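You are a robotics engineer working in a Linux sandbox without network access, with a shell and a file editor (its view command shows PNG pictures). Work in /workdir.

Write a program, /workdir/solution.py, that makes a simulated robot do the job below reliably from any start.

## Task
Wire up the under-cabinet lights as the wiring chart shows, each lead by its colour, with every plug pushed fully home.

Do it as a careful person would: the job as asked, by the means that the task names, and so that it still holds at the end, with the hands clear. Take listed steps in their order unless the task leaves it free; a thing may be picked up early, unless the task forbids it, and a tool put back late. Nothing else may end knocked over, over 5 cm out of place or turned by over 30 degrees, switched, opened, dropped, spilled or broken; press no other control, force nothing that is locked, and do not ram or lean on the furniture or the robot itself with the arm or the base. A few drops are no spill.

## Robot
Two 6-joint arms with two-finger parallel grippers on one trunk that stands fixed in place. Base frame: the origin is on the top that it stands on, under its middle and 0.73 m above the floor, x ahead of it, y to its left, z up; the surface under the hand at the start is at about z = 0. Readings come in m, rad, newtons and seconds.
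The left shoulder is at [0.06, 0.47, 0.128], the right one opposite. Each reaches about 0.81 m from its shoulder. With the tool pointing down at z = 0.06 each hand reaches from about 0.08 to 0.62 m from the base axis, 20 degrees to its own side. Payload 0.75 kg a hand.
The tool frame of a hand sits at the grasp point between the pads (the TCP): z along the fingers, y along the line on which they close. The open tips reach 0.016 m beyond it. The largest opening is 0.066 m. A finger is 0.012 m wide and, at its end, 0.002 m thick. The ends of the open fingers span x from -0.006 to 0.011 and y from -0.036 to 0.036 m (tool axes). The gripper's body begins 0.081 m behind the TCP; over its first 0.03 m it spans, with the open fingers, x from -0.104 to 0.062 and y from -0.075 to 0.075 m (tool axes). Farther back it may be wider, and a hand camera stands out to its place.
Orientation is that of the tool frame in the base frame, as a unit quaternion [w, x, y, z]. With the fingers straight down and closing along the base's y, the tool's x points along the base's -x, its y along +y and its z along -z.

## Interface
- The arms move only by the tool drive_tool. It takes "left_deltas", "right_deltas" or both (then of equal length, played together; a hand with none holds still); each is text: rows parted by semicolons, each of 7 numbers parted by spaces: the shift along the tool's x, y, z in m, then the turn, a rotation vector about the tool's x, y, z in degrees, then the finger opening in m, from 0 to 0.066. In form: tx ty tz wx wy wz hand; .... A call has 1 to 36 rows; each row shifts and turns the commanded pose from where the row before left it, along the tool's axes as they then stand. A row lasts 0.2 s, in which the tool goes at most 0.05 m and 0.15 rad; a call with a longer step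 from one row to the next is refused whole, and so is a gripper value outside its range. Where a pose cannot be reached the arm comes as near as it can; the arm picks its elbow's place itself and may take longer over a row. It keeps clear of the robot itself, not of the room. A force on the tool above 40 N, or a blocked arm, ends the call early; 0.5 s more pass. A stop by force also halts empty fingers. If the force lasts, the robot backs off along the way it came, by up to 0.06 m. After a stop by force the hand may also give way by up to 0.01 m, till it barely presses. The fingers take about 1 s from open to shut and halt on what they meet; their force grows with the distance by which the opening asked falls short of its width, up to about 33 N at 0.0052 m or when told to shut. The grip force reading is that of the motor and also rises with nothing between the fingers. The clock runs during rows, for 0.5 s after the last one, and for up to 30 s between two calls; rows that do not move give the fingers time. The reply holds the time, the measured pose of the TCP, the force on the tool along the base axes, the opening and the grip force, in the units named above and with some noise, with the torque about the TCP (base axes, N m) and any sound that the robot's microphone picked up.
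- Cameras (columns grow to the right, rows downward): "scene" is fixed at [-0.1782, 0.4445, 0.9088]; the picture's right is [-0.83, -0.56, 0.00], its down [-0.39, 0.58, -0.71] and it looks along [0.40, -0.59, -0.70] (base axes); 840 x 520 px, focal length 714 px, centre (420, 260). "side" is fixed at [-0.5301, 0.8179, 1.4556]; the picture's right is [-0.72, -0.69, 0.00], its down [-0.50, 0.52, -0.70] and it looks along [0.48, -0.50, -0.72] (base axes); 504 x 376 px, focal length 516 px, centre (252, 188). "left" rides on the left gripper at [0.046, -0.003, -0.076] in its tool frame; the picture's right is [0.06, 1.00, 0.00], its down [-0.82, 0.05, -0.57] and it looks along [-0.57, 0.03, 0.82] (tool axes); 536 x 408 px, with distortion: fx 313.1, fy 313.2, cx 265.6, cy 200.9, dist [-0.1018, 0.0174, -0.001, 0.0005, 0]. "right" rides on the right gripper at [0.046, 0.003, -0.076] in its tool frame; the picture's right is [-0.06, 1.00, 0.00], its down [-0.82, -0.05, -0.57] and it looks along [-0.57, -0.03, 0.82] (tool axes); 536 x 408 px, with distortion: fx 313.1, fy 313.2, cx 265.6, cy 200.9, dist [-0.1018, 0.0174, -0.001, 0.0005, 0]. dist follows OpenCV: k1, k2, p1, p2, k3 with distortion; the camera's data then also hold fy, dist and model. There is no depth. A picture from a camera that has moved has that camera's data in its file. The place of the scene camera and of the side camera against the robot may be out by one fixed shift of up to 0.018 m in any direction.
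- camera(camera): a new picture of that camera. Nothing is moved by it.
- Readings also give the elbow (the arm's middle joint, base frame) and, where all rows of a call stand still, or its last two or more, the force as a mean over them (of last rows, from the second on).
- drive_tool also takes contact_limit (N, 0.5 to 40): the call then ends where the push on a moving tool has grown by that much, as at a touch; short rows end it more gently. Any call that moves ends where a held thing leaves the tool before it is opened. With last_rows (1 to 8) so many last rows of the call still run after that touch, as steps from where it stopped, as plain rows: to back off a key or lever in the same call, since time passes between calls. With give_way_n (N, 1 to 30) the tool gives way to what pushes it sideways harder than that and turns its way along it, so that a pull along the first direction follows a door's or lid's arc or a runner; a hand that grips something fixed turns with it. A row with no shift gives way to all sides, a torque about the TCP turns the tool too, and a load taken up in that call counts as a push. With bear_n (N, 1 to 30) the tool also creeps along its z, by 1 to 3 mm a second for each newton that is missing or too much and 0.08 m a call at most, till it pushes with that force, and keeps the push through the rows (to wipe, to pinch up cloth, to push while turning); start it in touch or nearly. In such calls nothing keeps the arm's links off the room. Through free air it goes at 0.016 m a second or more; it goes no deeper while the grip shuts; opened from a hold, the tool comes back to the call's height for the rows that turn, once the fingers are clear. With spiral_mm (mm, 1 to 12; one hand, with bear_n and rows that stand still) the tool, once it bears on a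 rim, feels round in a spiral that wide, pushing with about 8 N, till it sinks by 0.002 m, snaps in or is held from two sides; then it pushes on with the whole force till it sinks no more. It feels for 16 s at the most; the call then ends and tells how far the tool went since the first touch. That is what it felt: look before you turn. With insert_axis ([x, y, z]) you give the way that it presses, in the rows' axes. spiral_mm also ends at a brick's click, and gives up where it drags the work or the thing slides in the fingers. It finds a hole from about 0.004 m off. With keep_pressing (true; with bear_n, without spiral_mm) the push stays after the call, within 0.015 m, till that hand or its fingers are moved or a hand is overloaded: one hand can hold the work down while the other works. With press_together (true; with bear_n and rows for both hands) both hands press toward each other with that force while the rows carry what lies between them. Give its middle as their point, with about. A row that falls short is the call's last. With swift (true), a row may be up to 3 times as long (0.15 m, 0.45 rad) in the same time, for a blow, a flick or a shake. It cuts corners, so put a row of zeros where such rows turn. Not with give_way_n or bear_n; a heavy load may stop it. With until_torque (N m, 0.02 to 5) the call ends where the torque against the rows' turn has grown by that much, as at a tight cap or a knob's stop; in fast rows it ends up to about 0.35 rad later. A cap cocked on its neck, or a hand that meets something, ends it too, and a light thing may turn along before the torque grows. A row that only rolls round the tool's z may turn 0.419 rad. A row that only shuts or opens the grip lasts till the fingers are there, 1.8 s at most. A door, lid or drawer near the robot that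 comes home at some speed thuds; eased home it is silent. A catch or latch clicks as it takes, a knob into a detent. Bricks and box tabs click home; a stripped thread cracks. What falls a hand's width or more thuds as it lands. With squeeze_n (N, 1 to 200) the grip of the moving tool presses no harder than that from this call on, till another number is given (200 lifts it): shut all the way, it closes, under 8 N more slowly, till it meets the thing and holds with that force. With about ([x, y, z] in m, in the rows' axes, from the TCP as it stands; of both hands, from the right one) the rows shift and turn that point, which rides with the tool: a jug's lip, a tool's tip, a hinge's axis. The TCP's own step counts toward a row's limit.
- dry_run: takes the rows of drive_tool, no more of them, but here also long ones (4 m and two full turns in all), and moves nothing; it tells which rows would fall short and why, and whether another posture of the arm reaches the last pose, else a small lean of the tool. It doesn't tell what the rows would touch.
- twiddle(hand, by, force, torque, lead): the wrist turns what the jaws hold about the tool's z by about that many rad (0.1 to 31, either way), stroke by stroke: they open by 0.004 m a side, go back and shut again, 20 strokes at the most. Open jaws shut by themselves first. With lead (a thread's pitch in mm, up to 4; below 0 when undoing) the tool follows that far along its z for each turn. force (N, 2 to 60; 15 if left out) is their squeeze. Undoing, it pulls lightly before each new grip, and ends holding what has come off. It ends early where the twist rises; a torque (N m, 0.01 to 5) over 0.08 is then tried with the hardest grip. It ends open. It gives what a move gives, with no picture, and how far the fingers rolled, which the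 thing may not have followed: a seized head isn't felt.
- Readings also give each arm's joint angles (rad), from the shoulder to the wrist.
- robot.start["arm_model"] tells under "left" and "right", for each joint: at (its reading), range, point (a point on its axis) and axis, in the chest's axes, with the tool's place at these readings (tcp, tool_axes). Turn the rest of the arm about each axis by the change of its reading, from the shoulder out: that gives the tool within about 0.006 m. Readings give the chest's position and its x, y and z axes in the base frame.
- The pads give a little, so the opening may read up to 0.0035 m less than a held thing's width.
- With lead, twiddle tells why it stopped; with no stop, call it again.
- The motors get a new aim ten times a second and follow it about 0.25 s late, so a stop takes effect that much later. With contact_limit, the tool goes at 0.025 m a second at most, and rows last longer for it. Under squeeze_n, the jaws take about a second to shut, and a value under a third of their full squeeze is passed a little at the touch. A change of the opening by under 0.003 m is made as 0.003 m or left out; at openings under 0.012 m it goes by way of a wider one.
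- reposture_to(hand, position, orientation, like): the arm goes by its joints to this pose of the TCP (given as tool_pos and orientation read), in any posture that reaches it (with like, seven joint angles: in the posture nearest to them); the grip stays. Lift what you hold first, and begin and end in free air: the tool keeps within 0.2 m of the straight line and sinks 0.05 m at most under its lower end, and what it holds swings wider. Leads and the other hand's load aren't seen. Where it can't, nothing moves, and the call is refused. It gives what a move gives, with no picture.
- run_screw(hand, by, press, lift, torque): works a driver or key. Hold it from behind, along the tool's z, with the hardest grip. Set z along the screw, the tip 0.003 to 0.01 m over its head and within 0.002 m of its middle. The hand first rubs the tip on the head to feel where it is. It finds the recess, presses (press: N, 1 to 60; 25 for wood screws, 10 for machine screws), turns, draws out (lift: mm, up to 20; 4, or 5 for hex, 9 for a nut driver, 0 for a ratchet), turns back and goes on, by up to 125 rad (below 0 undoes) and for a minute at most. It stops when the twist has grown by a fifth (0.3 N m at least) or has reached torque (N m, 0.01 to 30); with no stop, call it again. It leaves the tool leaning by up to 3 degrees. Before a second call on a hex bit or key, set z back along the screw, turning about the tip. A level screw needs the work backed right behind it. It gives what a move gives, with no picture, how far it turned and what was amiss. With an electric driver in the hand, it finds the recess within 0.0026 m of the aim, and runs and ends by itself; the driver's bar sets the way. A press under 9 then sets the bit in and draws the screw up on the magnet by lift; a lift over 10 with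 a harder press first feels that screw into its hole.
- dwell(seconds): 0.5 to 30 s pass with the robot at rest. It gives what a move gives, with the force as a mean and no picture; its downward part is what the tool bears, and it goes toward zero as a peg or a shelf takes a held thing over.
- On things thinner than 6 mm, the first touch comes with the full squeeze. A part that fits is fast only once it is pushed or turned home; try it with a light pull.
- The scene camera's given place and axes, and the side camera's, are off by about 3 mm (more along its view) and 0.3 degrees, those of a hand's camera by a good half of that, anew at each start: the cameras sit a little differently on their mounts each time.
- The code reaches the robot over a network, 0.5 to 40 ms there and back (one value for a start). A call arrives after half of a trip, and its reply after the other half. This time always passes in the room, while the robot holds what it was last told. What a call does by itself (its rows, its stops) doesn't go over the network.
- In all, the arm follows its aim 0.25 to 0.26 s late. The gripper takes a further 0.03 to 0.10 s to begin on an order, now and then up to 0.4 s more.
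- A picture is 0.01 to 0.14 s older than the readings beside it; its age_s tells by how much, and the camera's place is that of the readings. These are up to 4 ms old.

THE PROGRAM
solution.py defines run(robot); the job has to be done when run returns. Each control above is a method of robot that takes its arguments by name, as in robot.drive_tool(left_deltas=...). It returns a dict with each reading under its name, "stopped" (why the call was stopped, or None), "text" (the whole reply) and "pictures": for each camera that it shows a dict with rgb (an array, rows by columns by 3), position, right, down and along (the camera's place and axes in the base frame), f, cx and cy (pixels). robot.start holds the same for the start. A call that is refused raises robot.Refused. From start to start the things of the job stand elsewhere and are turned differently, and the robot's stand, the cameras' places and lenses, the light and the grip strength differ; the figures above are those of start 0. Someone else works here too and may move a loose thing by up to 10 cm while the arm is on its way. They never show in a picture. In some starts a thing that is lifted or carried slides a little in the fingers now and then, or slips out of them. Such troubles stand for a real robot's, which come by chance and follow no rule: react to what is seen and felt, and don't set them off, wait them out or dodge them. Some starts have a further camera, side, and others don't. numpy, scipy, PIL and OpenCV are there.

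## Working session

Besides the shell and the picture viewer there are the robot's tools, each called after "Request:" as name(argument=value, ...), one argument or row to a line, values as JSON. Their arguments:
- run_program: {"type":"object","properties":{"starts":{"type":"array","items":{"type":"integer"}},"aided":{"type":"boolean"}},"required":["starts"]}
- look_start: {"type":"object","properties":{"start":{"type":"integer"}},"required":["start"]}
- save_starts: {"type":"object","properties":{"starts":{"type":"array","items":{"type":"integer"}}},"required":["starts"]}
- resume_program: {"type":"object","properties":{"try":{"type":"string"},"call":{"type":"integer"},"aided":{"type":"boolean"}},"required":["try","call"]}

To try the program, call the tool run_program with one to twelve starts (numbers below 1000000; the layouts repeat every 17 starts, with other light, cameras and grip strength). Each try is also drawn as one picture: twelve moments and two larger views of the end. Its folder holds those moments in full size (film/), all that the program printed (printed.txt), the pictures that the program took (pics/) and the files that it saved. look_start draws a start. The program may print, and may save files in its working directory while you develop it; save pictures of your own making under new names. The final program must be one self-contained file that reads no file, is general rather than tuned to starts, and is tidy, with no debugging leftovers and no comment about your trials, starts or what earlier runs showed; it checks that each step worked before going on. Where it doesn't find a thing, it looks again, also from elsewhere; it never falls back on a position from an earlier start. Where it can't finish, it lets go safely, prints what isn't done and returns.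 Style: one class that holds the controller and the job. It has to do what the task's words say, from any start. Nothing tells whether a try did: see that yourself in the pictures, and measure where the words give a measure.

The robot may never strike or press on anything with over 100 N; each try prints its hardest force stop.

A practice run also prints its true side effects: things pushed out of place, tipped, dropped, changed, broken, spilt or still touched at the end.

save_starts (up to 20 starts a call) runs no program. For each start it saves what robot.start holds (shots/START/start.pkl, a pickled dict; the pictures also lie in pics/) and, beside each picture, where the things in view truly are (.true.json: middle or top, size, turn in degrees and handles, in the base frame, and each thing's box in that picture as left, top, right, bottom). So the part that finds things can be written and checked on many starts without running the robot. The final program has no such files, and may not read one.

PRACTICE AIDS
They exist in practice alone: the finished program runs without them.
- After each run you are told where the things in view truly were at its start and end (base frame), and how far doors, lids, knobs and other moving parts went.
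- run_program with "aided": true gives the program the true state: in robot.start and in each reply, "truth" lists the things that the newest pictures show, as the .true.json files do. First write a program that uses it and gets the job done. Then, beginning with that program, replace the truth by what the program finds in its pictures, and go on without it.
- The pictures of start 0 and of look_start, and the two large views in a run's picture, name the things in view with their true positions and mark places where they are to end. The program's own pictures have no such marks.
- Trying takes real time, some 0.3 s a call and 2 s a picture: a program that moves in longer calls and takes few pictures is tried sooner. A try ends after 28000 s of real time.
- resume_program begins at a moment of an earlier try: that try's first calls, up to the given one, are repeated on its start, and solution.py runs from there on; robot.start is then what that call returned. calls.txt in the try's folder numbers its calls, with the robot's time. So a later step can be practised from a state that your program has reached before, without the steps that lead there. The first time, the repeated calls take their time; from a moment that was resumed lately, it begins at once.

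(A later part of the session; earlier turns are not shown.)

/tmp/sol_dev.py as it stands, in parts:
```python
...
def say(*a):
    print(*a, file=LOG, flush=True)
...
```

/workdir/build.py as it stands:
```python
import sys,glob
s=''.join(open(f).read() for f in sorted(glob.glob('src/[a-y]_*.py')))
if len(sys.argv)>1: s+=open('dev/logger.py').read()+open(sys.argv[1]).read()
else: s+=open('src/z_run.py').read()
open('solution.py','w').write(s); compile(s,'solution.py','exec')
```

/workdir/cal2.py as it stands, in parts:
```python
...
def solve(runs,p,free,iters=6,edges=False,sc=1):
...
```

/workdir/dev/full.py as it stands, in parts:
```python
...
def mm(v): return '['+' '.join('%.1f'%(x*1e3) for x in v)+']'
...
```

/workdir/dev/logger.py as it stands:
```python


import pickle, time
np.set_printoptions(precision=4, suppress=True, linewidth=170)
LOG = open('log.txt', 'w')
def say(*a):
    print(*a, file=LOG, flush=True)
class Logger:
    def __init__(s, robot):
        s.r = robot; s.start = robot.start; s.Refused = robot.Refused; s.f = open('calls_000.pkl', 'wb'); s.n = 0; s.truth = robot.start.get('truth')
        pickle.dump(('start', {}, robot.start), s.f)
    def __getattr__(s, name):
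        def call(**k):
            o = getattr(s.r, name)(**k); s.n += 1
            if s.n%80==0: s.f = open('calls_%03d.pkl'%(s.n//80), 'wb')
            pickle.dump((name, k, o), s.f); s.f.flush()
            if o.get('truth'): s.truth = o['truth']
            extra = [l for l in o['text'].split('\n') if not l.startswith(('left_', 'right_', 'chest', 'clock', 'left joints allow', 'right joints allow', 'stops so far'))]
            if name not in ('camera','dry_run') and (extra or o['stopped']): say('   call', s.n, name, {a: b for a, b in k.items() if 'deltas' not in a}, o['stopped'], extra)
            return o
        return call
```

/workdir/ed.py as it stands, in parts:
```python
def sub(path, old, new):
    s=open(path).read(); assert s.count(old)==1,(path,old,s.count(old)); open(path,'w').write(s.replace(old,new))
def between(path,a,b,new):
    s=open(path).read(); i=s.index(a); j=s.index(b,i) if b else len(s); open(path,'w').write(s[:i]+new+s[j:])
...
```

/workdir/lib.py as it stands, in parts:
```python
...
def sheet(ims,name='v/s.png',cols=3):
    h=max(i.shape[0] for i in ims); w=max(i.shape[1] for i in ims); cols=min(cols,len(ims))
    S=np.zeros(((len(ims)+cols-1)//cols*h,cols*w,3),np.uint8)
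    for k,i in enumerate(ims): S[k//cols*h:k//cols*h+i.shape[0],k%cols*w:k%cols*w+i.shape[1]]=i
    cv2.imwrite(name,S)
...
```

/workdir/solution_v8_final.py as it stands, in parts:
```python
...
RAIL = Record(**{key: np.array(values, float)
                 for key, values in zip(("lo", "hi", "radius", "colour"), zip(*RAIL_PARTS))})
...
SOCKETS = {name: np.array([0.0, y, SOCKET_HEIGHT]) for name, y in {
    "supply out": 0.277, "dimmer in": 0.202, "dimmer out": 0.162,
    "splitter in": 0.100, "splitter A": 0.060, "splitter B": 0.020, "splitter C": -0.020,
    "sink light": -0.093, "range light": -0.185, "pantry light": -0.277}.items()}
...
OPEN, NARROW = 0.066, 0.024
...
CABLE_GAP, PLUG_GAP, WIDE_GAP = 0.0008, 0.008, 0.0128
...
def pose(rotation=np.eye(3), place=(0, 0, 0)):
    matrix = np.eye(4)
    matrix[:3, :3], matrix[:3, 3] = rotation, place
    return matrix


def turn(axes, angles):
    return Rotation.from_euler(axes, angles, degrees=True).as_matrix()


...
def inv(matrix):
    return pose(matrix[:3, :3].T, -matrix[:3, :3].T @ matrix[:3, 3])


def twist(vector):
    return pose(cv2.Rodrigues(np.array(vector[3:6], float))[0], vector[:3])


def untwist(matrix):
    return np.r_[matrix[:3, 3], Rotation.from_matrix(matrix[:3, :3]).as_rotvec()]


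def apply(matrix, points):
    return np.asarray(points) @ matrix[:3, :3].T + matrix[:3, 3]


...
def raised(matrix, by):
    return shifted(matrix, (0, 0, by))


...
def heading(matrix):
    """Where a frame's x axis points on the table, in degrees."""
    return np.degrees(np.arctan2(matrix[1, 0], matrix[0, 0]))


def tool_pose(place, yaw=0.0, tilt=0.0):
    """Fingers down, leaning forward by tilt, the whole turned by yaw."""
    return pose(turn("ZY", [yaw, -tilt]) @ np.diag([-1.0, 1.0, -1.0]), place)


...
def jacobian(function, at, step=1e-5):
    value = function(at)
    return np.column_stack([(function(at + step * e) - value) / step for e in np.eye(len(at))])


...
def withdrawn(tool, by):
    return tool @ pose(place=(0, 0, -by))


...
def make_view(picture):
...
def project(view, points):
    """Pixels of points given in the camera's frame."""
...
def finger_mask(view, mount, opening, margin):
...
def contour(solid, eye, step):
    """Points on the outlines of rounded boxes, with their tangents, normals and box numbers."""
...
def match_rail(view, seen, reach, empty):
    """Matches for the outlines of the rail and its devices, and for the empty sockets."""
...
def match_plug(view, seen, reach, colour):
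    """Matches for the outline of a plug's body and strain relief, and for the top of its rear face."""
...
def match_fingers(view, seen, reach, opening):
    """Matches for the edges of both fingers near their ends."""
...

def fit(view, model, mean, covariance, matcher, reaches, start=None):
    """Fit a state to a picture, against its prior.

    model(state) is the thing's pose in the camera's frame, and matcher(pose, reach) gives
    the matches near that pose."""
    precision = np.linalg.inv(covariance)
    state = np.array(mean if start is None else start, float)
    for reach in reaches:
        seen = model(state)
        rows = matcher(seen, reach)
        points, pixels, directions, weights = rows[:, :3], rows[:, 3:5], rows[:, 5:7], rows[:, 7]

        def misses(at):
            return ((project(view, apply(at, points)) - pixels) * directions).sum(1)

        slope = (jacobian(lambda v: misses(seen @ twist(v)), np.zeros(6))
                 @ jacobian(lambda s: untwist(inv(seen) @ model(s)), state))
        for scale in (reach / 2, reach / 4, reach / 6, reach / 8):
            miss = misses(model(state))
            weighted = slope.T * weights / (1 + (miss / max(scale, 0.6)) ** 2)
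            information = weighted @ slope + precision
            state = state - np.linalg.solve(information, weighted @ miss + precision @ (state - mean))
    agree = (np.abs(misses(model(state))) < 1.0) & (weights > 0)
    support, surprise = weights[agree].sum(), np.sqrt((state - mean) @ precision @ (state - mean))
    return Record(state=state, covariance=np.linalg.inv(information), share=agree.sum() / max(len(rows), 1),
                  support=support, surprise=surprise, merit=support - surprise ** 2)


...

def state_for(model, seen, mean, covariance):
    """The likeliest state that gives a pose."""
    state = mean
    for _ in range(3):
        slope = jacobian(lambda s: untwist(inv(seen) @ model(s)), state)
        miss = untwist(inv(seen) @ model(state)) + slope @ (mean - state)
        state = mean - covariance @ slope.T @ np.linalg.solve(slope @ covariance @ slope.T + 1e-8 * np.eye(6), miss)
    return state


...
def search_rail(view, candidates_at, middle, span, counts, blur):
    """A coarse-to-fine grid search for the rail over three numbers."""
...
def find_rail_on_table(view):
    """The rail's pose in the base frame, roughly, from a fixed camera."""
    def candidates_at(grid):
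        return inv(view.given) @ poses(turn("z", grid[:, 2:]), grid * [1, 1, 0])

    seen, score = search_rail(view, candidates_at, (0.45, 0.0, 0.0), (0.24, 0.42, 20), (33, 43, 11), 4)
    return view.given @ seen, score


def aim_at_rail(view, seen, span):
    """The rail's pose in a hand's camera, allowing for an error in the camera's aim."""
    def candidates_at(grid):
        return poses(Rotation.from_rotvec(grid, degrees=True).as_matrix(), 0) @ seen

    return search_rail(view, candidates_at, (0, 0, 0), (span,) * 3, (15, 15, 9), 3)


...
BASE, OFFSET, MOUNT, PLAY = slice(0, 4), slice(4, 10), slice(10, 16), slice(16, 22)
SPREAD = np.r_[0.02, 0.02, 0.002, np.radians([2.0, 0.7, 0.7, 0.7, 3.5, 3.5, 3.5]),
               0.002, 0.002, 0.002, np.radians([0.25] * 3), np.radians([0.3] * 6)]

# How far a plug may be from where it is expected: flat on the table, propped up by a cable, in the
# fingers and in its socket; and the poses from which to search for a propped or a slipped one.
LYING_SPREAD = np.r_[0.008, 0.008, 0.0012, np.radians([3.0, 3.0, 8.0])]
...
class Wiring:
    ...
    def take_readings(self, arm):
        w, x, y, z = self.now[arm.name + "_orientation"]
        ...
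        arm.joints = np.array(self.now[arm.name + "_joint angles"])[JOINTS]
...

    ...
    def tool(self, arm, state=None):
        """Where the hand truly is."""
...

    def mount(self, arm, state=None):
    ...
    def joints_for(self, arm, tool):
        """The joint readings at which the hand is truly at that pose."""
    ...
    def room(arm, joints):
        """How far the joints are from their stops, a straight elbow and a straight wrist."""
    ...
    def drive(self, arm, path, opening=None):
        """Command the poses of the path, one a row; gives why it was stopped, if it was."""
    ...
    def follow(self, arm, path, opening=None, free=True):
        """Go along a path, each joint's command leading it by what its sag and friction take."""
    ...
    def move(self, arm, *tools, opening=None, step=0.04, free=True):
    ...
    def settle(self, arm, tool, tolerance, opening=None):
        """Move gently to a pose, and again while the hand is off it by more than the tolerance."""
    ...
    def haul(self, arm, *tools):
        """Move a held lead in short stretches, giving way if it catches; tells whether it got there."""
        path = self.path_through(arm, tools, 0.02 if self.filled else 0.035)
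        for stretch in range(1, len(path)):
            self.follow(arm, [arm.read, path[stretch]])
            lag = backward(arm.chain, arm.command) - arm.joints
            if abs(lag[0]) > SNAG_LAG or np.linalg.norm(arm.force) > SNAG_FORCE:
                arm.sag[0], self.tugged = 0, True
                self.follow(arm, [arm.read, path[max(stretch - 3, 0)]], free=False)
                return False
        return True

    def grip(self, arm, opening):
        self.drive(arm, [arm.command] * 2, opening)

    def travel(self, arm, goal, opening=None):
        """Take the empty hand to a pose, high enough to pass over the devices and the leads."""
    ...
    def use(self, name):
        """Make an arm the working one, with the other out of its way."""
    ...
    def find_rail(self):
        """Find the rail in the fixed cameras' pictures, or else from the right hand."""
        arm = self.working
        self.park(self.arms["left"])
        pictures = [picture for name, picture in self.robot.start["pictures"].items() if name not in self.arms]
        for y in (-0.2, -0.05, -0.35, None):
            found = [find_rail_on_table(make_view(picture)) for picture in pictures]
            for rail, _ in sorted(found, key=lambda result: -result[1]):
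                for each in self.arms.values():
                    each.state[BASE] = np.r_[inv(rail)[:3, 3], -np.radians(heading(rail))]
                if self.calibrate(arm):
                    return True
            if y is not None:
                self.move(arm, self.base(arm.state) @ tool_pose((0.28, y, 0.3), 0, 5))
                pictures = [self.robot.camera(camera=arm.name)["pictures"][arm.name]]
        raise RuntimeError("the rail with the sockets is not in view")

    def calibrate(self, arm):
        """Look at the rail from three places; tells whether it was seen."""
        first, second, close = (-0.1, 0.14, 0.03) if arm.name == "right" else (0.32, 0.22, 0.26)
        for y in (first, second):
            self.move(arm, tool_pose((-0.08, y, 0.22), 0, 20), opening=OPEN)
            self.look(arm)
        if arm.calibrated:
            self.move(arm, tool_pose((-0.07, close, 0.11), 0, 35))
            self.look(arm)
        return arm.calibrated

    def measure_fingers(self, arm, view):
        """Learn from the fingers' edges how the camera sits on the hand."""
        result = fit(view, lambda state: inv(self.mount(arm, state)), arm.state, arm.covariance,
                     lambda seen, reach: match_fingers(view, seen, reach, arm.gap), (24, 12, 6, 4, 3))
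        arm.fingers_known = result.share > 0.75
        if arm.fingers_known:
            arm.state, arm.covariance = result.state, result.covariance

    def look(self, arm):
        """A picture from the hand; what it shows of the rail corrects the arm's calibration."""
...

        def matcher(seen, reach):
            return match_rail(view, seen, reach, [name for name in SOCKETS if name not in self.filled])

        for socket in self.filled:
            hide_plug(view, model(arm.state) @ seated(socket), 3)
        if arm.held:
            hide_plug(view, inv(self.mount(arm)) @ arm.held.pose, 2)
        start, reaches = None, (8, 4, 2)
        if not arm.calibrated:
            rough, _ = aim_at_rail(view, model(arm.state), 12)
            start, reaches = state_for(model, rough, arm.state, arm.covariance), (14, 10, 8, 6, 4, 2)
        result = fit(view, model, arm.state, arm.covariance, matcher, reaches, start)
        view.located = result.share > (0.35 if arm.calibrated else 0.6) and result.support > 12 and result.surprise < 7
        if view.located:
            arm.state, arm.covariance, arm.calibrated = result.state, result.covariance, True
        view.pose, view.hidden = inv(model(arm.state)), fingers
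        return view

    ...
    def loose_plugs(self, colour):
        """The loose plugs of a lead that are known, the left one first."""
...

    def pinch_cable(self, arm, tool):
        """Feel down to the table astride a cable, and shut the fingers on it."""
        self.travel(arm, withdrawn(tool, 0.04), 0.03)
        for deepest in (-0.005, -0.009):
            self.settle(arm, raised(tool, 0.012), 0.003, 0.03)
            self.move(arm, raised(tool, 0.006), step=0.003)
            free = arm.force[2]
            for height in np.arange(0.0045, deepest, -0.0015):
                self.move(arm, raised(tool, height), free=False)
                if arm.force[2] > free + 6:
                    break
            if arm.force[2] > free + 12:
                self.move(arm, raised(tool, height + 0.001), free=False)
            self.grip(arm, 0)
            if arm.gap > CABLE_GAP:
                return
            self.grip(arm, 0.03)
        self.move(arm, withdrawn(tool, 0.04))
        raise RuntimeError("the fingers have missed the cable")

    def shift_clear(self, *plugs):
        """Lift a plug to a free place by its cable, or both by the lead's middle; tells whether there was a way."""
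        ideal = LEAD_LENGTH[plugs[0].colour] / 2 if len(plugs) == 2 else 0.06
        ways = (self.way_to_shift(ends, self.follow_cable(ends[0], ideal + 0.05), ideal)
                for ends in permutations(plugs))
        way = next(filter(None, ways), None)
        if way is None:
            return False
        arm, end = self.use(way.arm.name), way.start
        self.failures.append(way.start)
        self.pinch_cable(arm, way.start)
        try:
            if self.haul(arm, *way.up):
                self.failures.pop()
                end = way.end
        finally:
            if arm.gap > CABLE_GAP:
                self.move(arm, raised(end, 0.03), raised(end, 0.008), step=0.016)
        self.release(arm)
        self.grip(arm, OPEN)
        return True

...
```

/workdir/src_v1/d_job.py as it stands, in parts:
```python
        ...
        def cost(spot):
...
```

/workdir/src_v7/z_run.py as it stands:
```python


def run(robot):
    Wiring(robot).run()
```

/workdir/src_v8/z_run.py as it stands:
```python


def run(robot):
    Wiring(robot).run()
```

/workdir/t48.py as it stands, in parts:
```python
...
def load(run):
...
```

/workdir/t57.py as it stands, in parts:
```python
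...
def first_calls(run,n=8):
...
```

```bash
cd /workdir; cat > t58.py <<'E'
from lib import *
from t57 import first_calls
def prep(run,k=3):
    L=first_calls(run); rb=Record(start=L[0][2]); w=Wiring(rb); arm=w.arms['right']
    w.now=L[k-1][2]; w.take_readings(arm); arm.joints_at_look=arm.joints
    rb.camera=lambda camera:L[k][2]
    F=sorted(glob.glob(f'runs/{run}/state_*.pkl'),key=lambda s:int(s.split('_')[-1][:-4]))
    true=pickle.load(open(F[-1],'rb'))['arms']['right'].state
    return w,arm,true,L
if __name__=='__main__':
    w,arm,true,L=prep('020_start1013')
    r=pose(turn('z',1.0),(0.484,-0.255,0)); arm.state[BASE]=np.r_[inv(r)[:3,3],-np.radians(1.0)]
    view=make_view(L[3][2]['pictures']['right']); arm.read=view.given@inv(arm.mount)
    view.hidden=finger_mask(view,w.mount(arm),arm.gap,3)
    model=lambda s:inv(w.tool(arm,s)@w.mount(arm,s))
    rough,sc=aim_at_rail(view,model(arm.state),12); st=state_for(model,rough,arm.state,arm.covariance)
    m=lambda seen,reach:match_rail(view,seen,reach,list(SOCKETS))
    res=fit(view,model,arm.state,arm.covariance,m,(14,10,8,6,4,2),st)
    res2=fit(view,model,arm.state,arm.covariance,m,(8,4,2),true)
    ims=[]
    for lab,s in (('rough',st),('fit',res.state),('true',res2.state)):
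        print(lab,s[:3]*1e3,np.degrees(s[3:10]).round(1))
        im=cv2.resize(np.ascontiguousarray(view.rgb[:,:,::-1]).astype(np.uint8),None,fx=1.2,fy=1.2)
        pts=contour(RAIL,inv(model(s))[:3,3],0.005)[0]
        for p in project(view,apply(model(s),pts)): cv2.circle(im,tuple((p*1.2).round().astype(int).tolist()),1,(0,255,0),-1)
        for p in project(view,apply(model(s),np.array(list(SOCKETS.values())))): cv2.circle(im,tuple((p*1.2).round().astype(int).tolist()),3,(0,0,255),1)
        ims.append(np.ascontiguousarray(im[::-1,::-1][60:400]))
    print(sc,[(r.share,r.support,r.surprise) for r in (res,res2)])
    sheet(ims,cols=2)
E
python3 t58.py
```

```text
rough [-486.326   279.5111   -0.2977] [-2.  -0.1 -0.  -0.  -7.  -3.4  2.3]
fit [-416.923   237.0076    1.9031] [ 0.8 -0.4 -0.6 -0.9  0.4  7.3  0.6]
true [-450.3405  242.8119    0.073 ] [-0.7 -0.2  0.1 -0.1 -1.6 -0.1  0.4]
0.7011811331652464 [(np.float64(0.7657657657657657), np.float64(184.50930442252138), np.float64(4.614074085351842)), (np.float64(0.7946428571428571), np.float64(262.1213040756964), np.float64(1.8924470445216122))]
```

View /workdir/v/s.png

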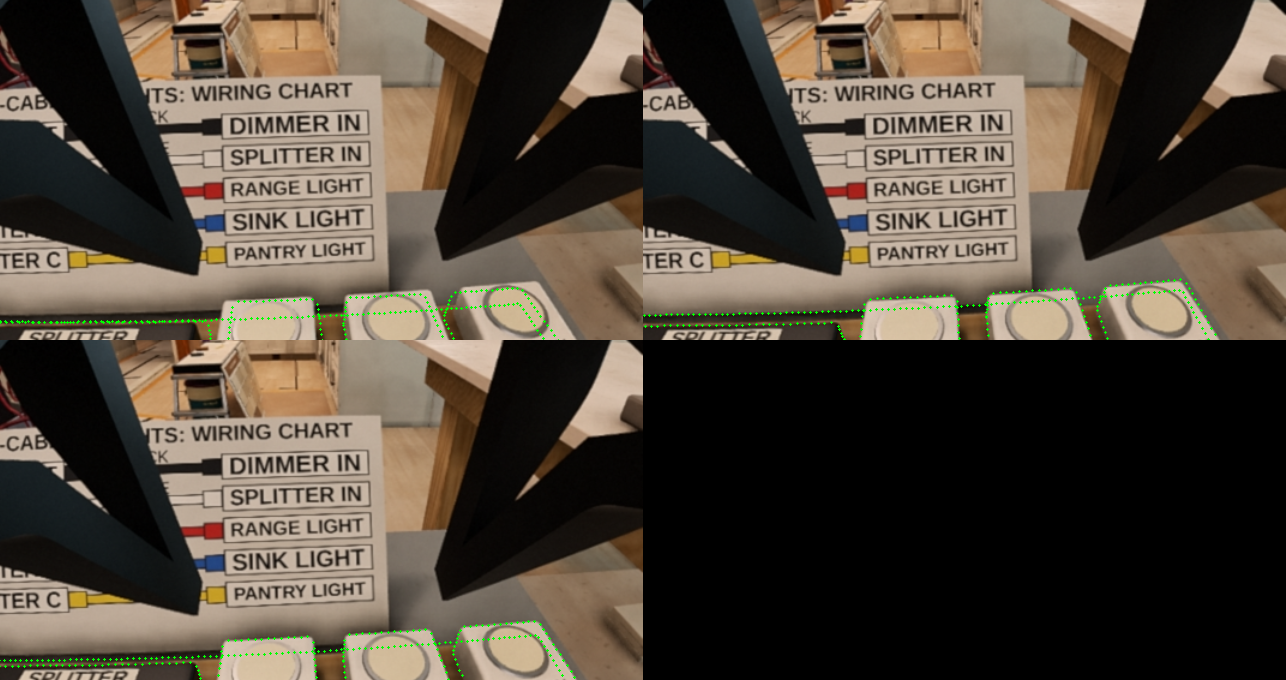

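```bash
cd /workdir; cat ed.py; cat > e1.py <<'E'
from ed import *
sub(B,'(0.45, 0.0, 0.0), (0.24, 0.42, 20), (33, 43, 11), 4)','(0.48, 0.0, 0.0), (0.15, 0.42, 20), (21, 43, 11), 4)')
sub(B,'''    return search_rail(view, candidates_at, (0, 0, 0), (span,) * 3, (15, 15, 9), 3)''','''    return search_rail(view, candidates_at, (0, 0, 0), (12, 12, 12), (15, 15, 9), 3)[0]''')
sub(B,'def aim_at_rail(view, seen, span):','def aim_at_rail(view, seen):')
sub(C,'''        start, reaches = None, (8, 4, 2)
        if not arm.calibrated:
            rough, _ = aim_at_rail(view, model(arm.state), 12)
            start, reaches = state_for(model, rough, arm.state, arm.covariance), (14, 10, 8, 6, 4, 2)
        result = fit(view, model, arm.state, arm.covariance, matcher, reaches, start)
''','''        starts, reaches = [arm.state], (8, 4, 2)
        if not arm.calibrated:
            starts = [state_for(model, aim_at_rail(view, model(guess)), guess, arm.covariance)
                      for guess in arm.state + MISPLACED]
            reaches = (14, 10, 8, 6, 4, 2)
        result = fit(view, model, arm.state, arm.covariance, matcher, reaches, starts)
''')
sub(C,'''               0.002, 0.002, 0.002, np.radians([0.25] * 3), np.radians([0.3] * 6)]
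''','''               0.002, 0.002, 0.002, np.radians([0.25] * 3), np.radians([0.3] * 6)]
# Errors in the base's place from which the first search for the rail sets out.
MISPLACED = np.pad(list(product((0, -0.025, 0.025), repeat=2)), ((0, 0), (0, len(SPREAD) - 2)))
''')
sub(C,'''lambda seen, reach: match_fingers(view, seen, reach, arm.gap), (24, 12, 6, 4, 3))''','''lambda seen, reach: match_fingers(view, seen, reach, arm.gap), (24, 12, 6, 4, 3), [arm.state])''')
between(C,'    def calibrate(self, arm):','    def measure_fingers','''    def calibrate(self, arm):
        """Look at the rail from three places; tells whether all three pictures agree on where it is."""
        first, second, close = (-0.1, 0.14, 0.03) if arm.name == "right" else (0.32, 0.22, 0.26)
        far = [tool_pose((-0.09, y, 0.22), 0, 15) for y in (first, second)]
        before = arm.state, arm.covariance, arm.fingers_known, False
        for places in (far, far[::-1]):
            if all(self.sees_rail(arm, place) for place in (*places, tool_pose((-0.07, close, 0.11), 0, 35))):
                return True
            arm.state, arm.covariance, arm.fingers_known, arm.calibrated = before
        return False

    def sees_rail(self, arm, place):
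        if self.room(arm, self.joints_for(arm, place)) < 0:
            return False
        self.move(arm, place, opening=OPEN)
        return self.look(arm).located

''')
between(B,'def fit(view, model','def state_for','''def fit_from(start, view, model, mean, covariance, matcher, reaches):
    precision = np.linalg.inv(covariance)
    state = np.array(start, float)
    for reach in reaches:
        seen = model(state)
        rows = matcher(seen, reach)
        points, pixels, directions, weights = rows[:, :3], rows[:, 3:5], rows[:, 5:7], rows[:, 7]

        def misses(at):
            return ((project(view, apply(at, points)) - pixels) * directions).sum(1)

        slope = (jacobian(lambda v: misses(seen @ twist(v)), np.zeros(6))
                 @ jacobian(lambda s: untwist(inv(seen) @ model(s)), state))
        for scale in (reach / 2, reach / 4, reach / 6, reach / 8):
            miss = misses(model(state))
            weighted = slope.T * weights / (1 + (miss / max(scale, 0.6)) ** 2)
            information = weighted @ slope + precision
            state = state - np.linalg.solve(information, weighted @ miss + precision @ (state - mean))
    agree = (np.abs(misses(model(state))) < 1.0) & (weights > 0)
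    support, surprise = weights[agree].sum(), np.sqrt((state - mean) @ precision @ (state - mean))
    return Record(state=state, covariance=np.linalg.inv(information), share=agree.sum() / max(len(rows), 1),
                  support=support, surprise=surprise, merit=support - surprise ** 2)


def fit(view, model, mean, covariance, matcher, reaches, starts):
    """Fit a state to a picture, against its prior: the best fit from any of the starts.

    model(state) is the thing's pose in the camera's frame, and matcher(pose, reach) gives
    the matches near that pose."""
    return max((fit_from(start, view, model, mean, covariance, matcher, reaches) for start in starts),
               key=lambda each: each.merit)


def fit_plug(view, seen, colour, spread, reaches, starts=(np.zeros(6),)):
    """Fit a plug near the pose at which the camera should see it."""
    return fit(view, lambda state: seen @ twist(state), np.zeros(6), np.diag(spread ** 2),
               lambda at, reach: match_plug(view, at, reach, colour), reaches, starts)


''')
E
python3 e1.py; python3 build.py dev/full.py; grep -n "def fit\|def state_for" src/*.py
cat > t59.py <<'E'
from lib import *
from t57 import first_calls
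import t58
from multiprocessing import Pool
def job(run):
    out=[]; rng=np.random.default_rng(hash(run)%1000)
    for k in (3,5):
      for trial in range(2):
        L=first_calls(run); rb=Record(start=L[0][2]); w=Wiring(rb); arm=w.arms['right']
        w.now=L[k-1][2]; w.take_readings(arm); arm.joints_at_look=arm.joints
        rb.camera=lambda camera:L[k][2]
        F=sorted(glob.glob(f'runs/{run}/state_*.pkl'),key=lambda s:int(s.split('_')[-1][:-4]))
        true=pickle.load(open(F[-1],'rb'))['arms']['right'].state
        arm.state[BASE]=true[BASE]*[1,1,0,0]+np.r_[rng.uniform(-.04,.04,2),0,rng.uniform(-.03,.03)]
        t=time.time(); v=w.look(arm); e=v.pose[:3,3]-(w.tool(arm,true)@w.mount(arm,true))[:3,3]
        out.append('%d:%.1f'%(v.located,np.linalg.norm(e)*1e3))
    r=[find_rail_on_table(make_view(p)) for n,p in L[0][2]['pictures'].items() if n!='left']
    return run,out,'%.1fs'%(time.time()-t),' '.join('(%.0f %.0f %.0f) %.2f'%(a[0,3]*1e3,a[1,3]*1e3,heading(a),s) for a,s in r)
if __name__=='__main__':
    runs=[r[5:] for r in sorted(glob.glob('runs/01[578]_*')+glob.glob('runs/020*'))]
    with Pool(os.cpu_count()) as p:
        for r in p.imap(job,runs): print(*r)
E
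nproc; OMP_NUM_THREADS=1 timeout 570 python3 t59.py
```

```text
def sub(path, old, new):
    s=open(path).read(); assert s.count(old)==1,(path,old,s.count(old)); open(path,'w').write(s.replace(old,new))
def between(path,a,b,new):
    s=open(path).read(); i=s.index(a); j=s.index(b,i) if b else len(s); open(path,'w').write(s[:i]+new+s[j:])
A,B,T,C,D='src/a_geom.py','src/b_vision.py','src/b_wtable.py','src/c_control.py','src/d_job.py'
src/b_vision.py:230:def fit_from(start, view, model, mean, covariance, matcher, reaches):
src/b_vision.py:254:def fit(view, model, mean, covariance, matcher, reaches, starts):
src/b_vision.py:263:def fit_plug(view, seen, colour, spread, reaches, starts=(np.zeros(6),)):
src/b_vision.py:269:def state_for(model, seen, mean, covariance):
2
015_start134 ['1:0.4', '1:1.8', '1:1.6', '1:1.4'] 8.1s (472 -245 -0) 0.66 (454 -235 1) 0.62 (469 -245 1) 0.61
015_start139 ['1:0.8', '1:0.8', '1:0.7', '1:1.1'] 8.4s (469 -190 -0) 0.72 (551 -205 13) 0.44 (442 -180 1) 0.80
015_start142 ['1:0.9', '1:1.2', '1:1.5', '1:1.7'] 8.5s (473 -200 -0) 0.68 (461 -85 -1) 0.62 (469 -165 0) 0.67
015_start148 ['1:3.8', '1:4.0', '1:0.9', '1:1.4'] 8.6s (469 -260 1) 0.68 (345 -20 0) 0.40 (461 -245 -0) 0.67
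015_start151 ['1:2.4', '1:2.6', '1:0.7', '1:0.8'] 8.6s (469 -245 -0) 0.72 (454 -145 -1) 0.57 (461 -225 -0) 0.61
015_start152 ['1:2.7', '1:2.4', '1:0.9', '1:1.0'] 8.3s (480 -195 1) 0.69 (559 -185 4) 0.40 (458 -175 0) 0.76
015_start168 ['1:0.7', '1:1.4', '1:1.3', '1:1.6'] 8.2s (465 -250 -0) 0.72 (461 -235 -2) 0.60 (458 -235 0) 0.73
015_start185 ['1:1.2', '1:1.4', '1:0.6', '1:0.6'] 8.7s (476 -250 1) 0.69 (296 -20 -5) 0.51 (431 -240 -0) 0.73
017_start154 ['1:1.1', '1:0.2', '1:1.2', '1:1.2'] 8.5s (465 -245 -0) 0.76 (499 -160 -5) 0.61 (454 -230 -1) 0.75
017_start155 ['1:1.2', '1:1.0', '1:1.3', '1:2.1'] 8.3s (457 -245 -0) 0.72 (409 70 -3) 0.41 (476 -245 1) 0.64
017_start156 ['1:0.8', '1:0.3', '1:0.8', '1:0.8'] 8.3s (454 -185 1) 0.74 (450 -165 -1) 0.68 (491 225 10) 0.46
017_start159 ['1:0.3', '1:0.7', '1:1.0', '1:0.9'] 8.2s (465 -175 -0) 0.66 (469 -180 -2) 0.67 (457 -190 -2) 0.71
017_start160 ['1:2.7', '1:0.9', '1:1.3', '1:1.3'] 8.2s (457 -235 0) 0.73 (330 30 4) 0.45 (458 -240 0) 0.63
017_start162 ['1:1.2', '1:1.4', '1:0.9', '1:0.9'] 8.8s (469 -245 1) 0.69 (555 -170 -17) 0.49 (461 -240 0) 0.66
017_start165 ['1:7.0', '1:8.2', '1:1.3', '1:1.2'] 9.0s (472 -235 0) 0.75 (405 -20 -8) 0.29 (458 -245 2) 0.51
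017_start169 ['1:0.5', '1:0.9', '1:1.4', '1:1.6'] 8.3s (469 -195 1) 0.68 (416 -185 5) 0.62 (476 -200 0) 0.56
017_start202 ['1:1.2', '1:1.2', '1:0.8', '1:0.7'] 8.4s (472 -235 0) 0.70 (454 -235 -1) 0.69 (532 20 21) 0.61
017_start219 ['1:2.7', '1:2.6', '1:1.3', '1:1.0'] 9.0s (469 -245 -0) 0.72 (458 -145 -1) 0.61 (461 -240 -0) 0.69
017_start236 ['1:1.0', '1:0.9', '1:0.6', '1:0.7'] 8.0s (461 -240 -0) 0.71 (319 30 -4) 0.50 (461 -245 1) 0.60
017_start253 ['1:1.5', '1:1.0', '1:1.4', '1:1.0'] 8.5s (469 -265 1) 0.63 (570 -175 21) 0.45 (469 -245 -0) 0.64
018_start170 ['1:1.9', '1:2.3', '1:1.1', '1:1.5'] 7.3s (461 -235 -0) 0.74 (442 -120 -0) 0.66 (473 -245 -0) 0.68
018_start172 ['1:2.9', '1:2.7', '1:1.6', '1:1.1'] 8.0s (476 -265 0) 0.64 (461 -245 1) 0.54 (469 -245 -0) 0.69
018_start173 ['1:2.5', '1:2.0', '1:2.2', '1:1.7'] 7.7s (472 -190 0) 0.77 (506 -165 -12) 0.50 (304 300 -12) 0.77
018_start174 ['1:1.0', '1:0.3', '1:1.5', '1:2.2'] 8.2s (472 -245 0) 0.73 (480 -230 -1) 0.68 (473 -235 0) 0.66
018_start175 ['1:0.8', '1:0.7', '1:1.2', '1:1.0'] 8.3s (465 -240 -0) 0.74 (457 -245 3) 0.68 (472 -245 0) 0.72
018_start178 ['1:1.0', '1:1.1', '1:1.6', '1:2.0'] 8.3s (472 -255 1) 0.65 (443 -240 4) 0.56 (469 -250 -0) 0.67
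018_start179 ['1:1.5', '1:1.0', '1:1.1', '1:1.0'] 8.0s (480 -240 1) 0.70 (469 -165 2) 0.54 (473 -250 1) 0.60
018_start180 ['1:0.7', '1:0.4', '1:1.5', '1:1.2'] 8.1s (461 -235 -0) 0.64 (405 20 -20) 0.56 (446 -235 3) 0.67
018_start181 ['1:1.1', '1:1.1', '1:0.9', '1:1.0'] 7.7s (461 -240 0) 0.74 (469 -255 2) 0.70 (465 -245 -0) 0.69
018_start183 ['1:1.3', '1:1.4', '1:1.1', '1:1.1'] 8.2s (465 -245 0) 0.71 (439 -210 -1) 0.62 (450 -245 -1) 0.77
018_start184 ['1:0.2', '1:1.1', '1:0.7', '1:1.1'] 7.6s (465 -240 -0) 0.70 (304 -15 -2) 0.42 (473 -250 -0) 0.67
018_start270 ['1:1.5', '1:1.4', '1:0.7', '1:0.8'] 8.2s (484 -240 1) 0.68 (604 -125 -1) 0.40 (469 -245 -0) 0.65
020_start1009 ['1:0.4', '1:0.2', '1:0.9', '1:1.3'] 8.3s (473 -200 -0) 0.68 (465 -175 -2) 0.66 (454 -185 1) 0.78
020_start1013 ['1:26.6', '1:26.7', '1:3.1', '1:3.0'] 8.2s (484 -255 1) 0.74 (409 -175 -22) 0.49 (484 -255 -0) 0.62
```

```bash
cd /workdir; cat > e2.py <<'E'
from ed import *
sub(C,'''sorted(found, key=lambda result: -result[1]):''','''sorted(found, key=lambda result: abs(heading(result[0])) / 100 - result[1]):''')
sub(C,'''            self.follow(arm, [arm.read, path[stretch]])
''','''            self.follow(arm, [arm.read, path[stretch]])
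            if arm.gap < CABLE_GAP:
                raise RuntimeError("the lead has slipped out of the fingers")
''')
between(D,'    def pinch_cable','    def shift_clear','''    def feel_down(self, arm, tool, lowest):
        """Lower the hand toward a pose on the table, till it touches or is only that high over the pose."""
        self.move(arm, raised(tool, 0.0135), step=0.002)
        free = arm.force[2]
        for height in np.arange(0.012, lowest - 0.001, -0.0015):
            self.move(arm, raised(tool, height), free=False)
            if arm.force[2] > free + 6:
                break
        if arm.force[2] > free + 12:
            self.move(arm, raised(tool, height + 0.001), free=False)

    def pinch_cable(self, arm, tool):
        """Feel down to the table astride a cable, and shut the fingers on it."""
        self.travel(arm, withdrawn(tool, 0.04), 0.03)
        for lowest in (-0.0045, -0.0075):
            self.settle(arm, raised(tool, 0.019), 0.003, 0.03)
            self.feel_down(arm, tool, lowest)
            if not self.grip(arm, 0) and arm.gap > CABLE_GAP:
                return
            self.grip(arm, 0.03)
        self.move(arm, withdrawn(tool, 0.04))
        raise RuntimeError("the fingers have missed the cable")

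''')
sub(C,'''        self.drive(arm, [arm.command] * 2, opening)
''','''        return self.drive(arm, [arm.command] * 2, opening)
''')
sub(D,'''                self.move(arm, raised(end, 0.03), raised(end, 0.008), step=0.016)
''','''                self.move(arm, raised(end, 0.03), raised(end, 0.019), step=0.016)
                self.feel_down(arm, end, 0.009)
''')
E
python3 e2.py; python3 build.py dev/full.py; grep -h "look l" runs/01[78]*/log.txt | head -0; for r in runs/01[78]* runs/020*; do grep "look l" $r/log.txt | head -3 | awk '{printf "%s:%s sh %s sup %s sur %s | ", $1,$4,$6,$8,$10}'; echo; done | grep sh
```

```text
406:1 sh 0.86 sup 183 sur 2.0 | 408:1 sh 0.82 sup 216 sur 1.0 | 410:1 sh 0.86 sup 215 sur 0.5 | 
495:1 sh 0.84 sup 212 sur 0.6 | 497:1 sh 0.80 sup 210 sur 0.4 | 499:1 sh 0.91 sup 227 sur 0.9 | 
524:1 sh 0.80 sup 202 sur 1.7 | 526:1 sh 0.77 sup 240 sur 0.5 | 528:1 sh 0.89 sup 216 sur 1.2 | 
776:1 sh 0.85 sup 161 sur 1.8 | 778:1 sh 0.88 sup 193 sur 0.9 | 780:1 sh 0.88 sup 145 sur 1.0 | 
446:1 sh 0.84 sup 218 sur 0.7 | 448:1 sh 0.78 sup 243 sur 0.6 | 450:1 sh 0.91 sup 220 sur 1.3 | 
621:1 sh 0.83 sup 203 sur 1.5 | 623:1 sh 0.89 sup 271 sur 0.7 | 625:1 sh 0.85 sup 216 sur 1.0 | 
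536:1 sh 0.89 sup 219 sur 0.4 | 538:1 sh 0.88 sup 262 sur 0.8 | 540:1 sh 0.86 sup 178 sur 0.8 | 
496:1 sh 0.87 sup 216 sur 0.4 | 498:1 sh 0.90 sup 267 sur 0.5 | 500:1 sh 0.86 sup 180 sur 0.7 | 
491:1 sh 0.82 sup 212 sur 0.8 | 493:1 sh 0.79 sup 249 sur 0.6 | 495:1 sh 0.84 sup 180 sur 1.0 | 
488:1 sh 0.84 sup 176 sur 2.3 | 490:1 sh 0.86 sup 270 sur 0.6 | 492:1 sh 0.84 sup 220 sur 1.2 | 
432:1 sh 0.87 sup 199 sur 1.3 | 434:1 sh 0.87 sup 264 sur 0.4 | 436:1 sh 0.90 sup 193 sur 0.6 | 
398:1 sh 0.84 sup 216 sur 0.8 | 400:1 sh 0.91 sup 233 sur 0.6 | 402:1 sh 0.82 sup 171 sur 0.7 | 
425:1 sh 0.84 sup 205 sur 0.8 | 427:1 sh 0.82 sup 244 sur 0.4 | 429:1 sh 0.90 sup 183 sur 1.0 | 
508:1 sh 0.87 sup 192 sur 1.4 | 510:1 sh 0.84 sup 251 sur 0.6 | 512:1 sh 0.86 sup 212 sur 0.8 | 
416:1 sh 0.83 sup 239 sur 0.6 | 418:1 sh 0.76 sup 242 sur 0.3 | 420:1 sh 0.84 sup 173 sur 0.9 | 
761:1 sh 0.87 sup 179 sur 0.4 | 763:1 sh 0.86 sup 231 sur 0.8 | 765:1 sh 0.83 sup 140 sur 0.9 | 
554:1 sh 0.88 sup 224 sur 0.7 | 556:1 sh 0.86 sup 260 sur 0.6 | 558:1 sh 0.84 sup 214 sur 0.9 | 
487:1 sh 0.83 sup 207 sur 1.0 | 489:1 sh 0.80 sup 245 sur 0.8 | 491:1 sh 0.87 sup 218 sur 1.1 | 
```

```bash
cd /workdir; cat > dev/faults_tail.py <<'E'

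RNG=None; COUNT=Counter(); PLAN={}
def variant(n):
    global RNG
    RNG=np.random.default_rng(n)
    PLAN.update(drop=set(RNG.choice(10,2,replace=False).tolist()), loosen=set(RNG.choice(12,3,replace=False).tolist()),
                cable={0} if n%3==0 else set(), move=set(RNG.choice(8,1).tolist()))
    say('FAULTS',PLAN)
_init=Wiring.__init__
def init(s,robot):
    if RNG.random()<0.5: robot.start['pictures'].pop('side',None); say('FAULT no side')
    _init(s,robot)
Wiring.__init__=init
_haul=Wiring.haul
def haul(s,arm,*tools):
    kind='plug' if arm.held else 'cable'; k=COUNT[kind]; COUNT[kind]+=1
    s.fault=None
    if kind=='plug' and k in PLAN['drop']: s.fault=['drop',int(RNG.integers(1,5))]
    elif kind=='plug' and k in PLAN['loosen']: s.fault=['loosen',int(RNG.integers(1,5))]
    elif kind=='cable' and k in PLAN['cable']: s.fault=['drop',int(RNG.integers(3,12))]
    try: return _haul(s,arm,*tools)
    finally: s.fault=None
Wiring.haul=haul
_drive=Wiring.drive
def drive(s,arm,path,opening=None):
    f=getattr(s,'fault',None)
    o=_drive(s,arm,path,opening)
    if f and not o:
        f[1]-=1
        if f[1]==0:
            key=arm.name+'_deltas'; say(s.robot.n,'FAULT',f[0],mm(s.tool(arm)[:3,3]))
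            if f[0]=='drop':
                s.robot.drive_tool(**{key:'0 0 0 0 0 0 0.03;0 0 0 0 0 0 0.03'})
                s.now=s.robot.drive_tool(**{key:'0 0 0 0 0 0 0;0 0 0 0 0 0 0'}); s.take_readings(arm)
                if RNG.random()<0.6:
                    arm.command, arm.adrift, s.tugged = arm.read, True, True
                    return 'the held thing has left the tool'
            else:
                s.robot.drive_tool(**{key:'0 0 0 0 0 0 0;0 0 0 0 0 0 0','squeeze_n':1})
                s.robot.drive_tool(**{key:'0 0 -0.015 0 0 0 0;0 0 0 0 0 0 0;0 0 0.015 0 0 0 0;0 0 0 0 0 0 0'})
                s.now=s.robot.drive_tool(**{key:'0 0 0 0 0 0 0;0 0 0 0 0 0 0','squeeze_n':200}); s.take_readings(arm)
    return o
Wiring.drive=drive
_pick=Wiring.pick
def pick(s,arm,plug,socket,way):
    plugs=s.loose_plugs(plug.colour)
    if len(plugs)==2:
        k=COUNT['pick']; COUNT['pick']+=1
        if k in {m%5 for m in PLAN['move']}:
            say(s.robot.n,'FAULT move',plug.colour); cost=s.free_spots
            s.free_spots=lambda ps,l:((RNG.random()+20*abs(abs(sp[1,3]-plug.pose[1,3])-0.08),sp) for c,sp in cost(ps,l))
            try: s.shift_clear(*plugs)
            finally: del s.free_spots
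            s.use(arm.name)
    return _pick(s,arm,plug,socket,way)
Wiring.pick=pick
E
cat dev/full.py dev/faults_tail.py > dev/faults.py; python3 build.py dev/faults.py
```

```text
(no output)
```

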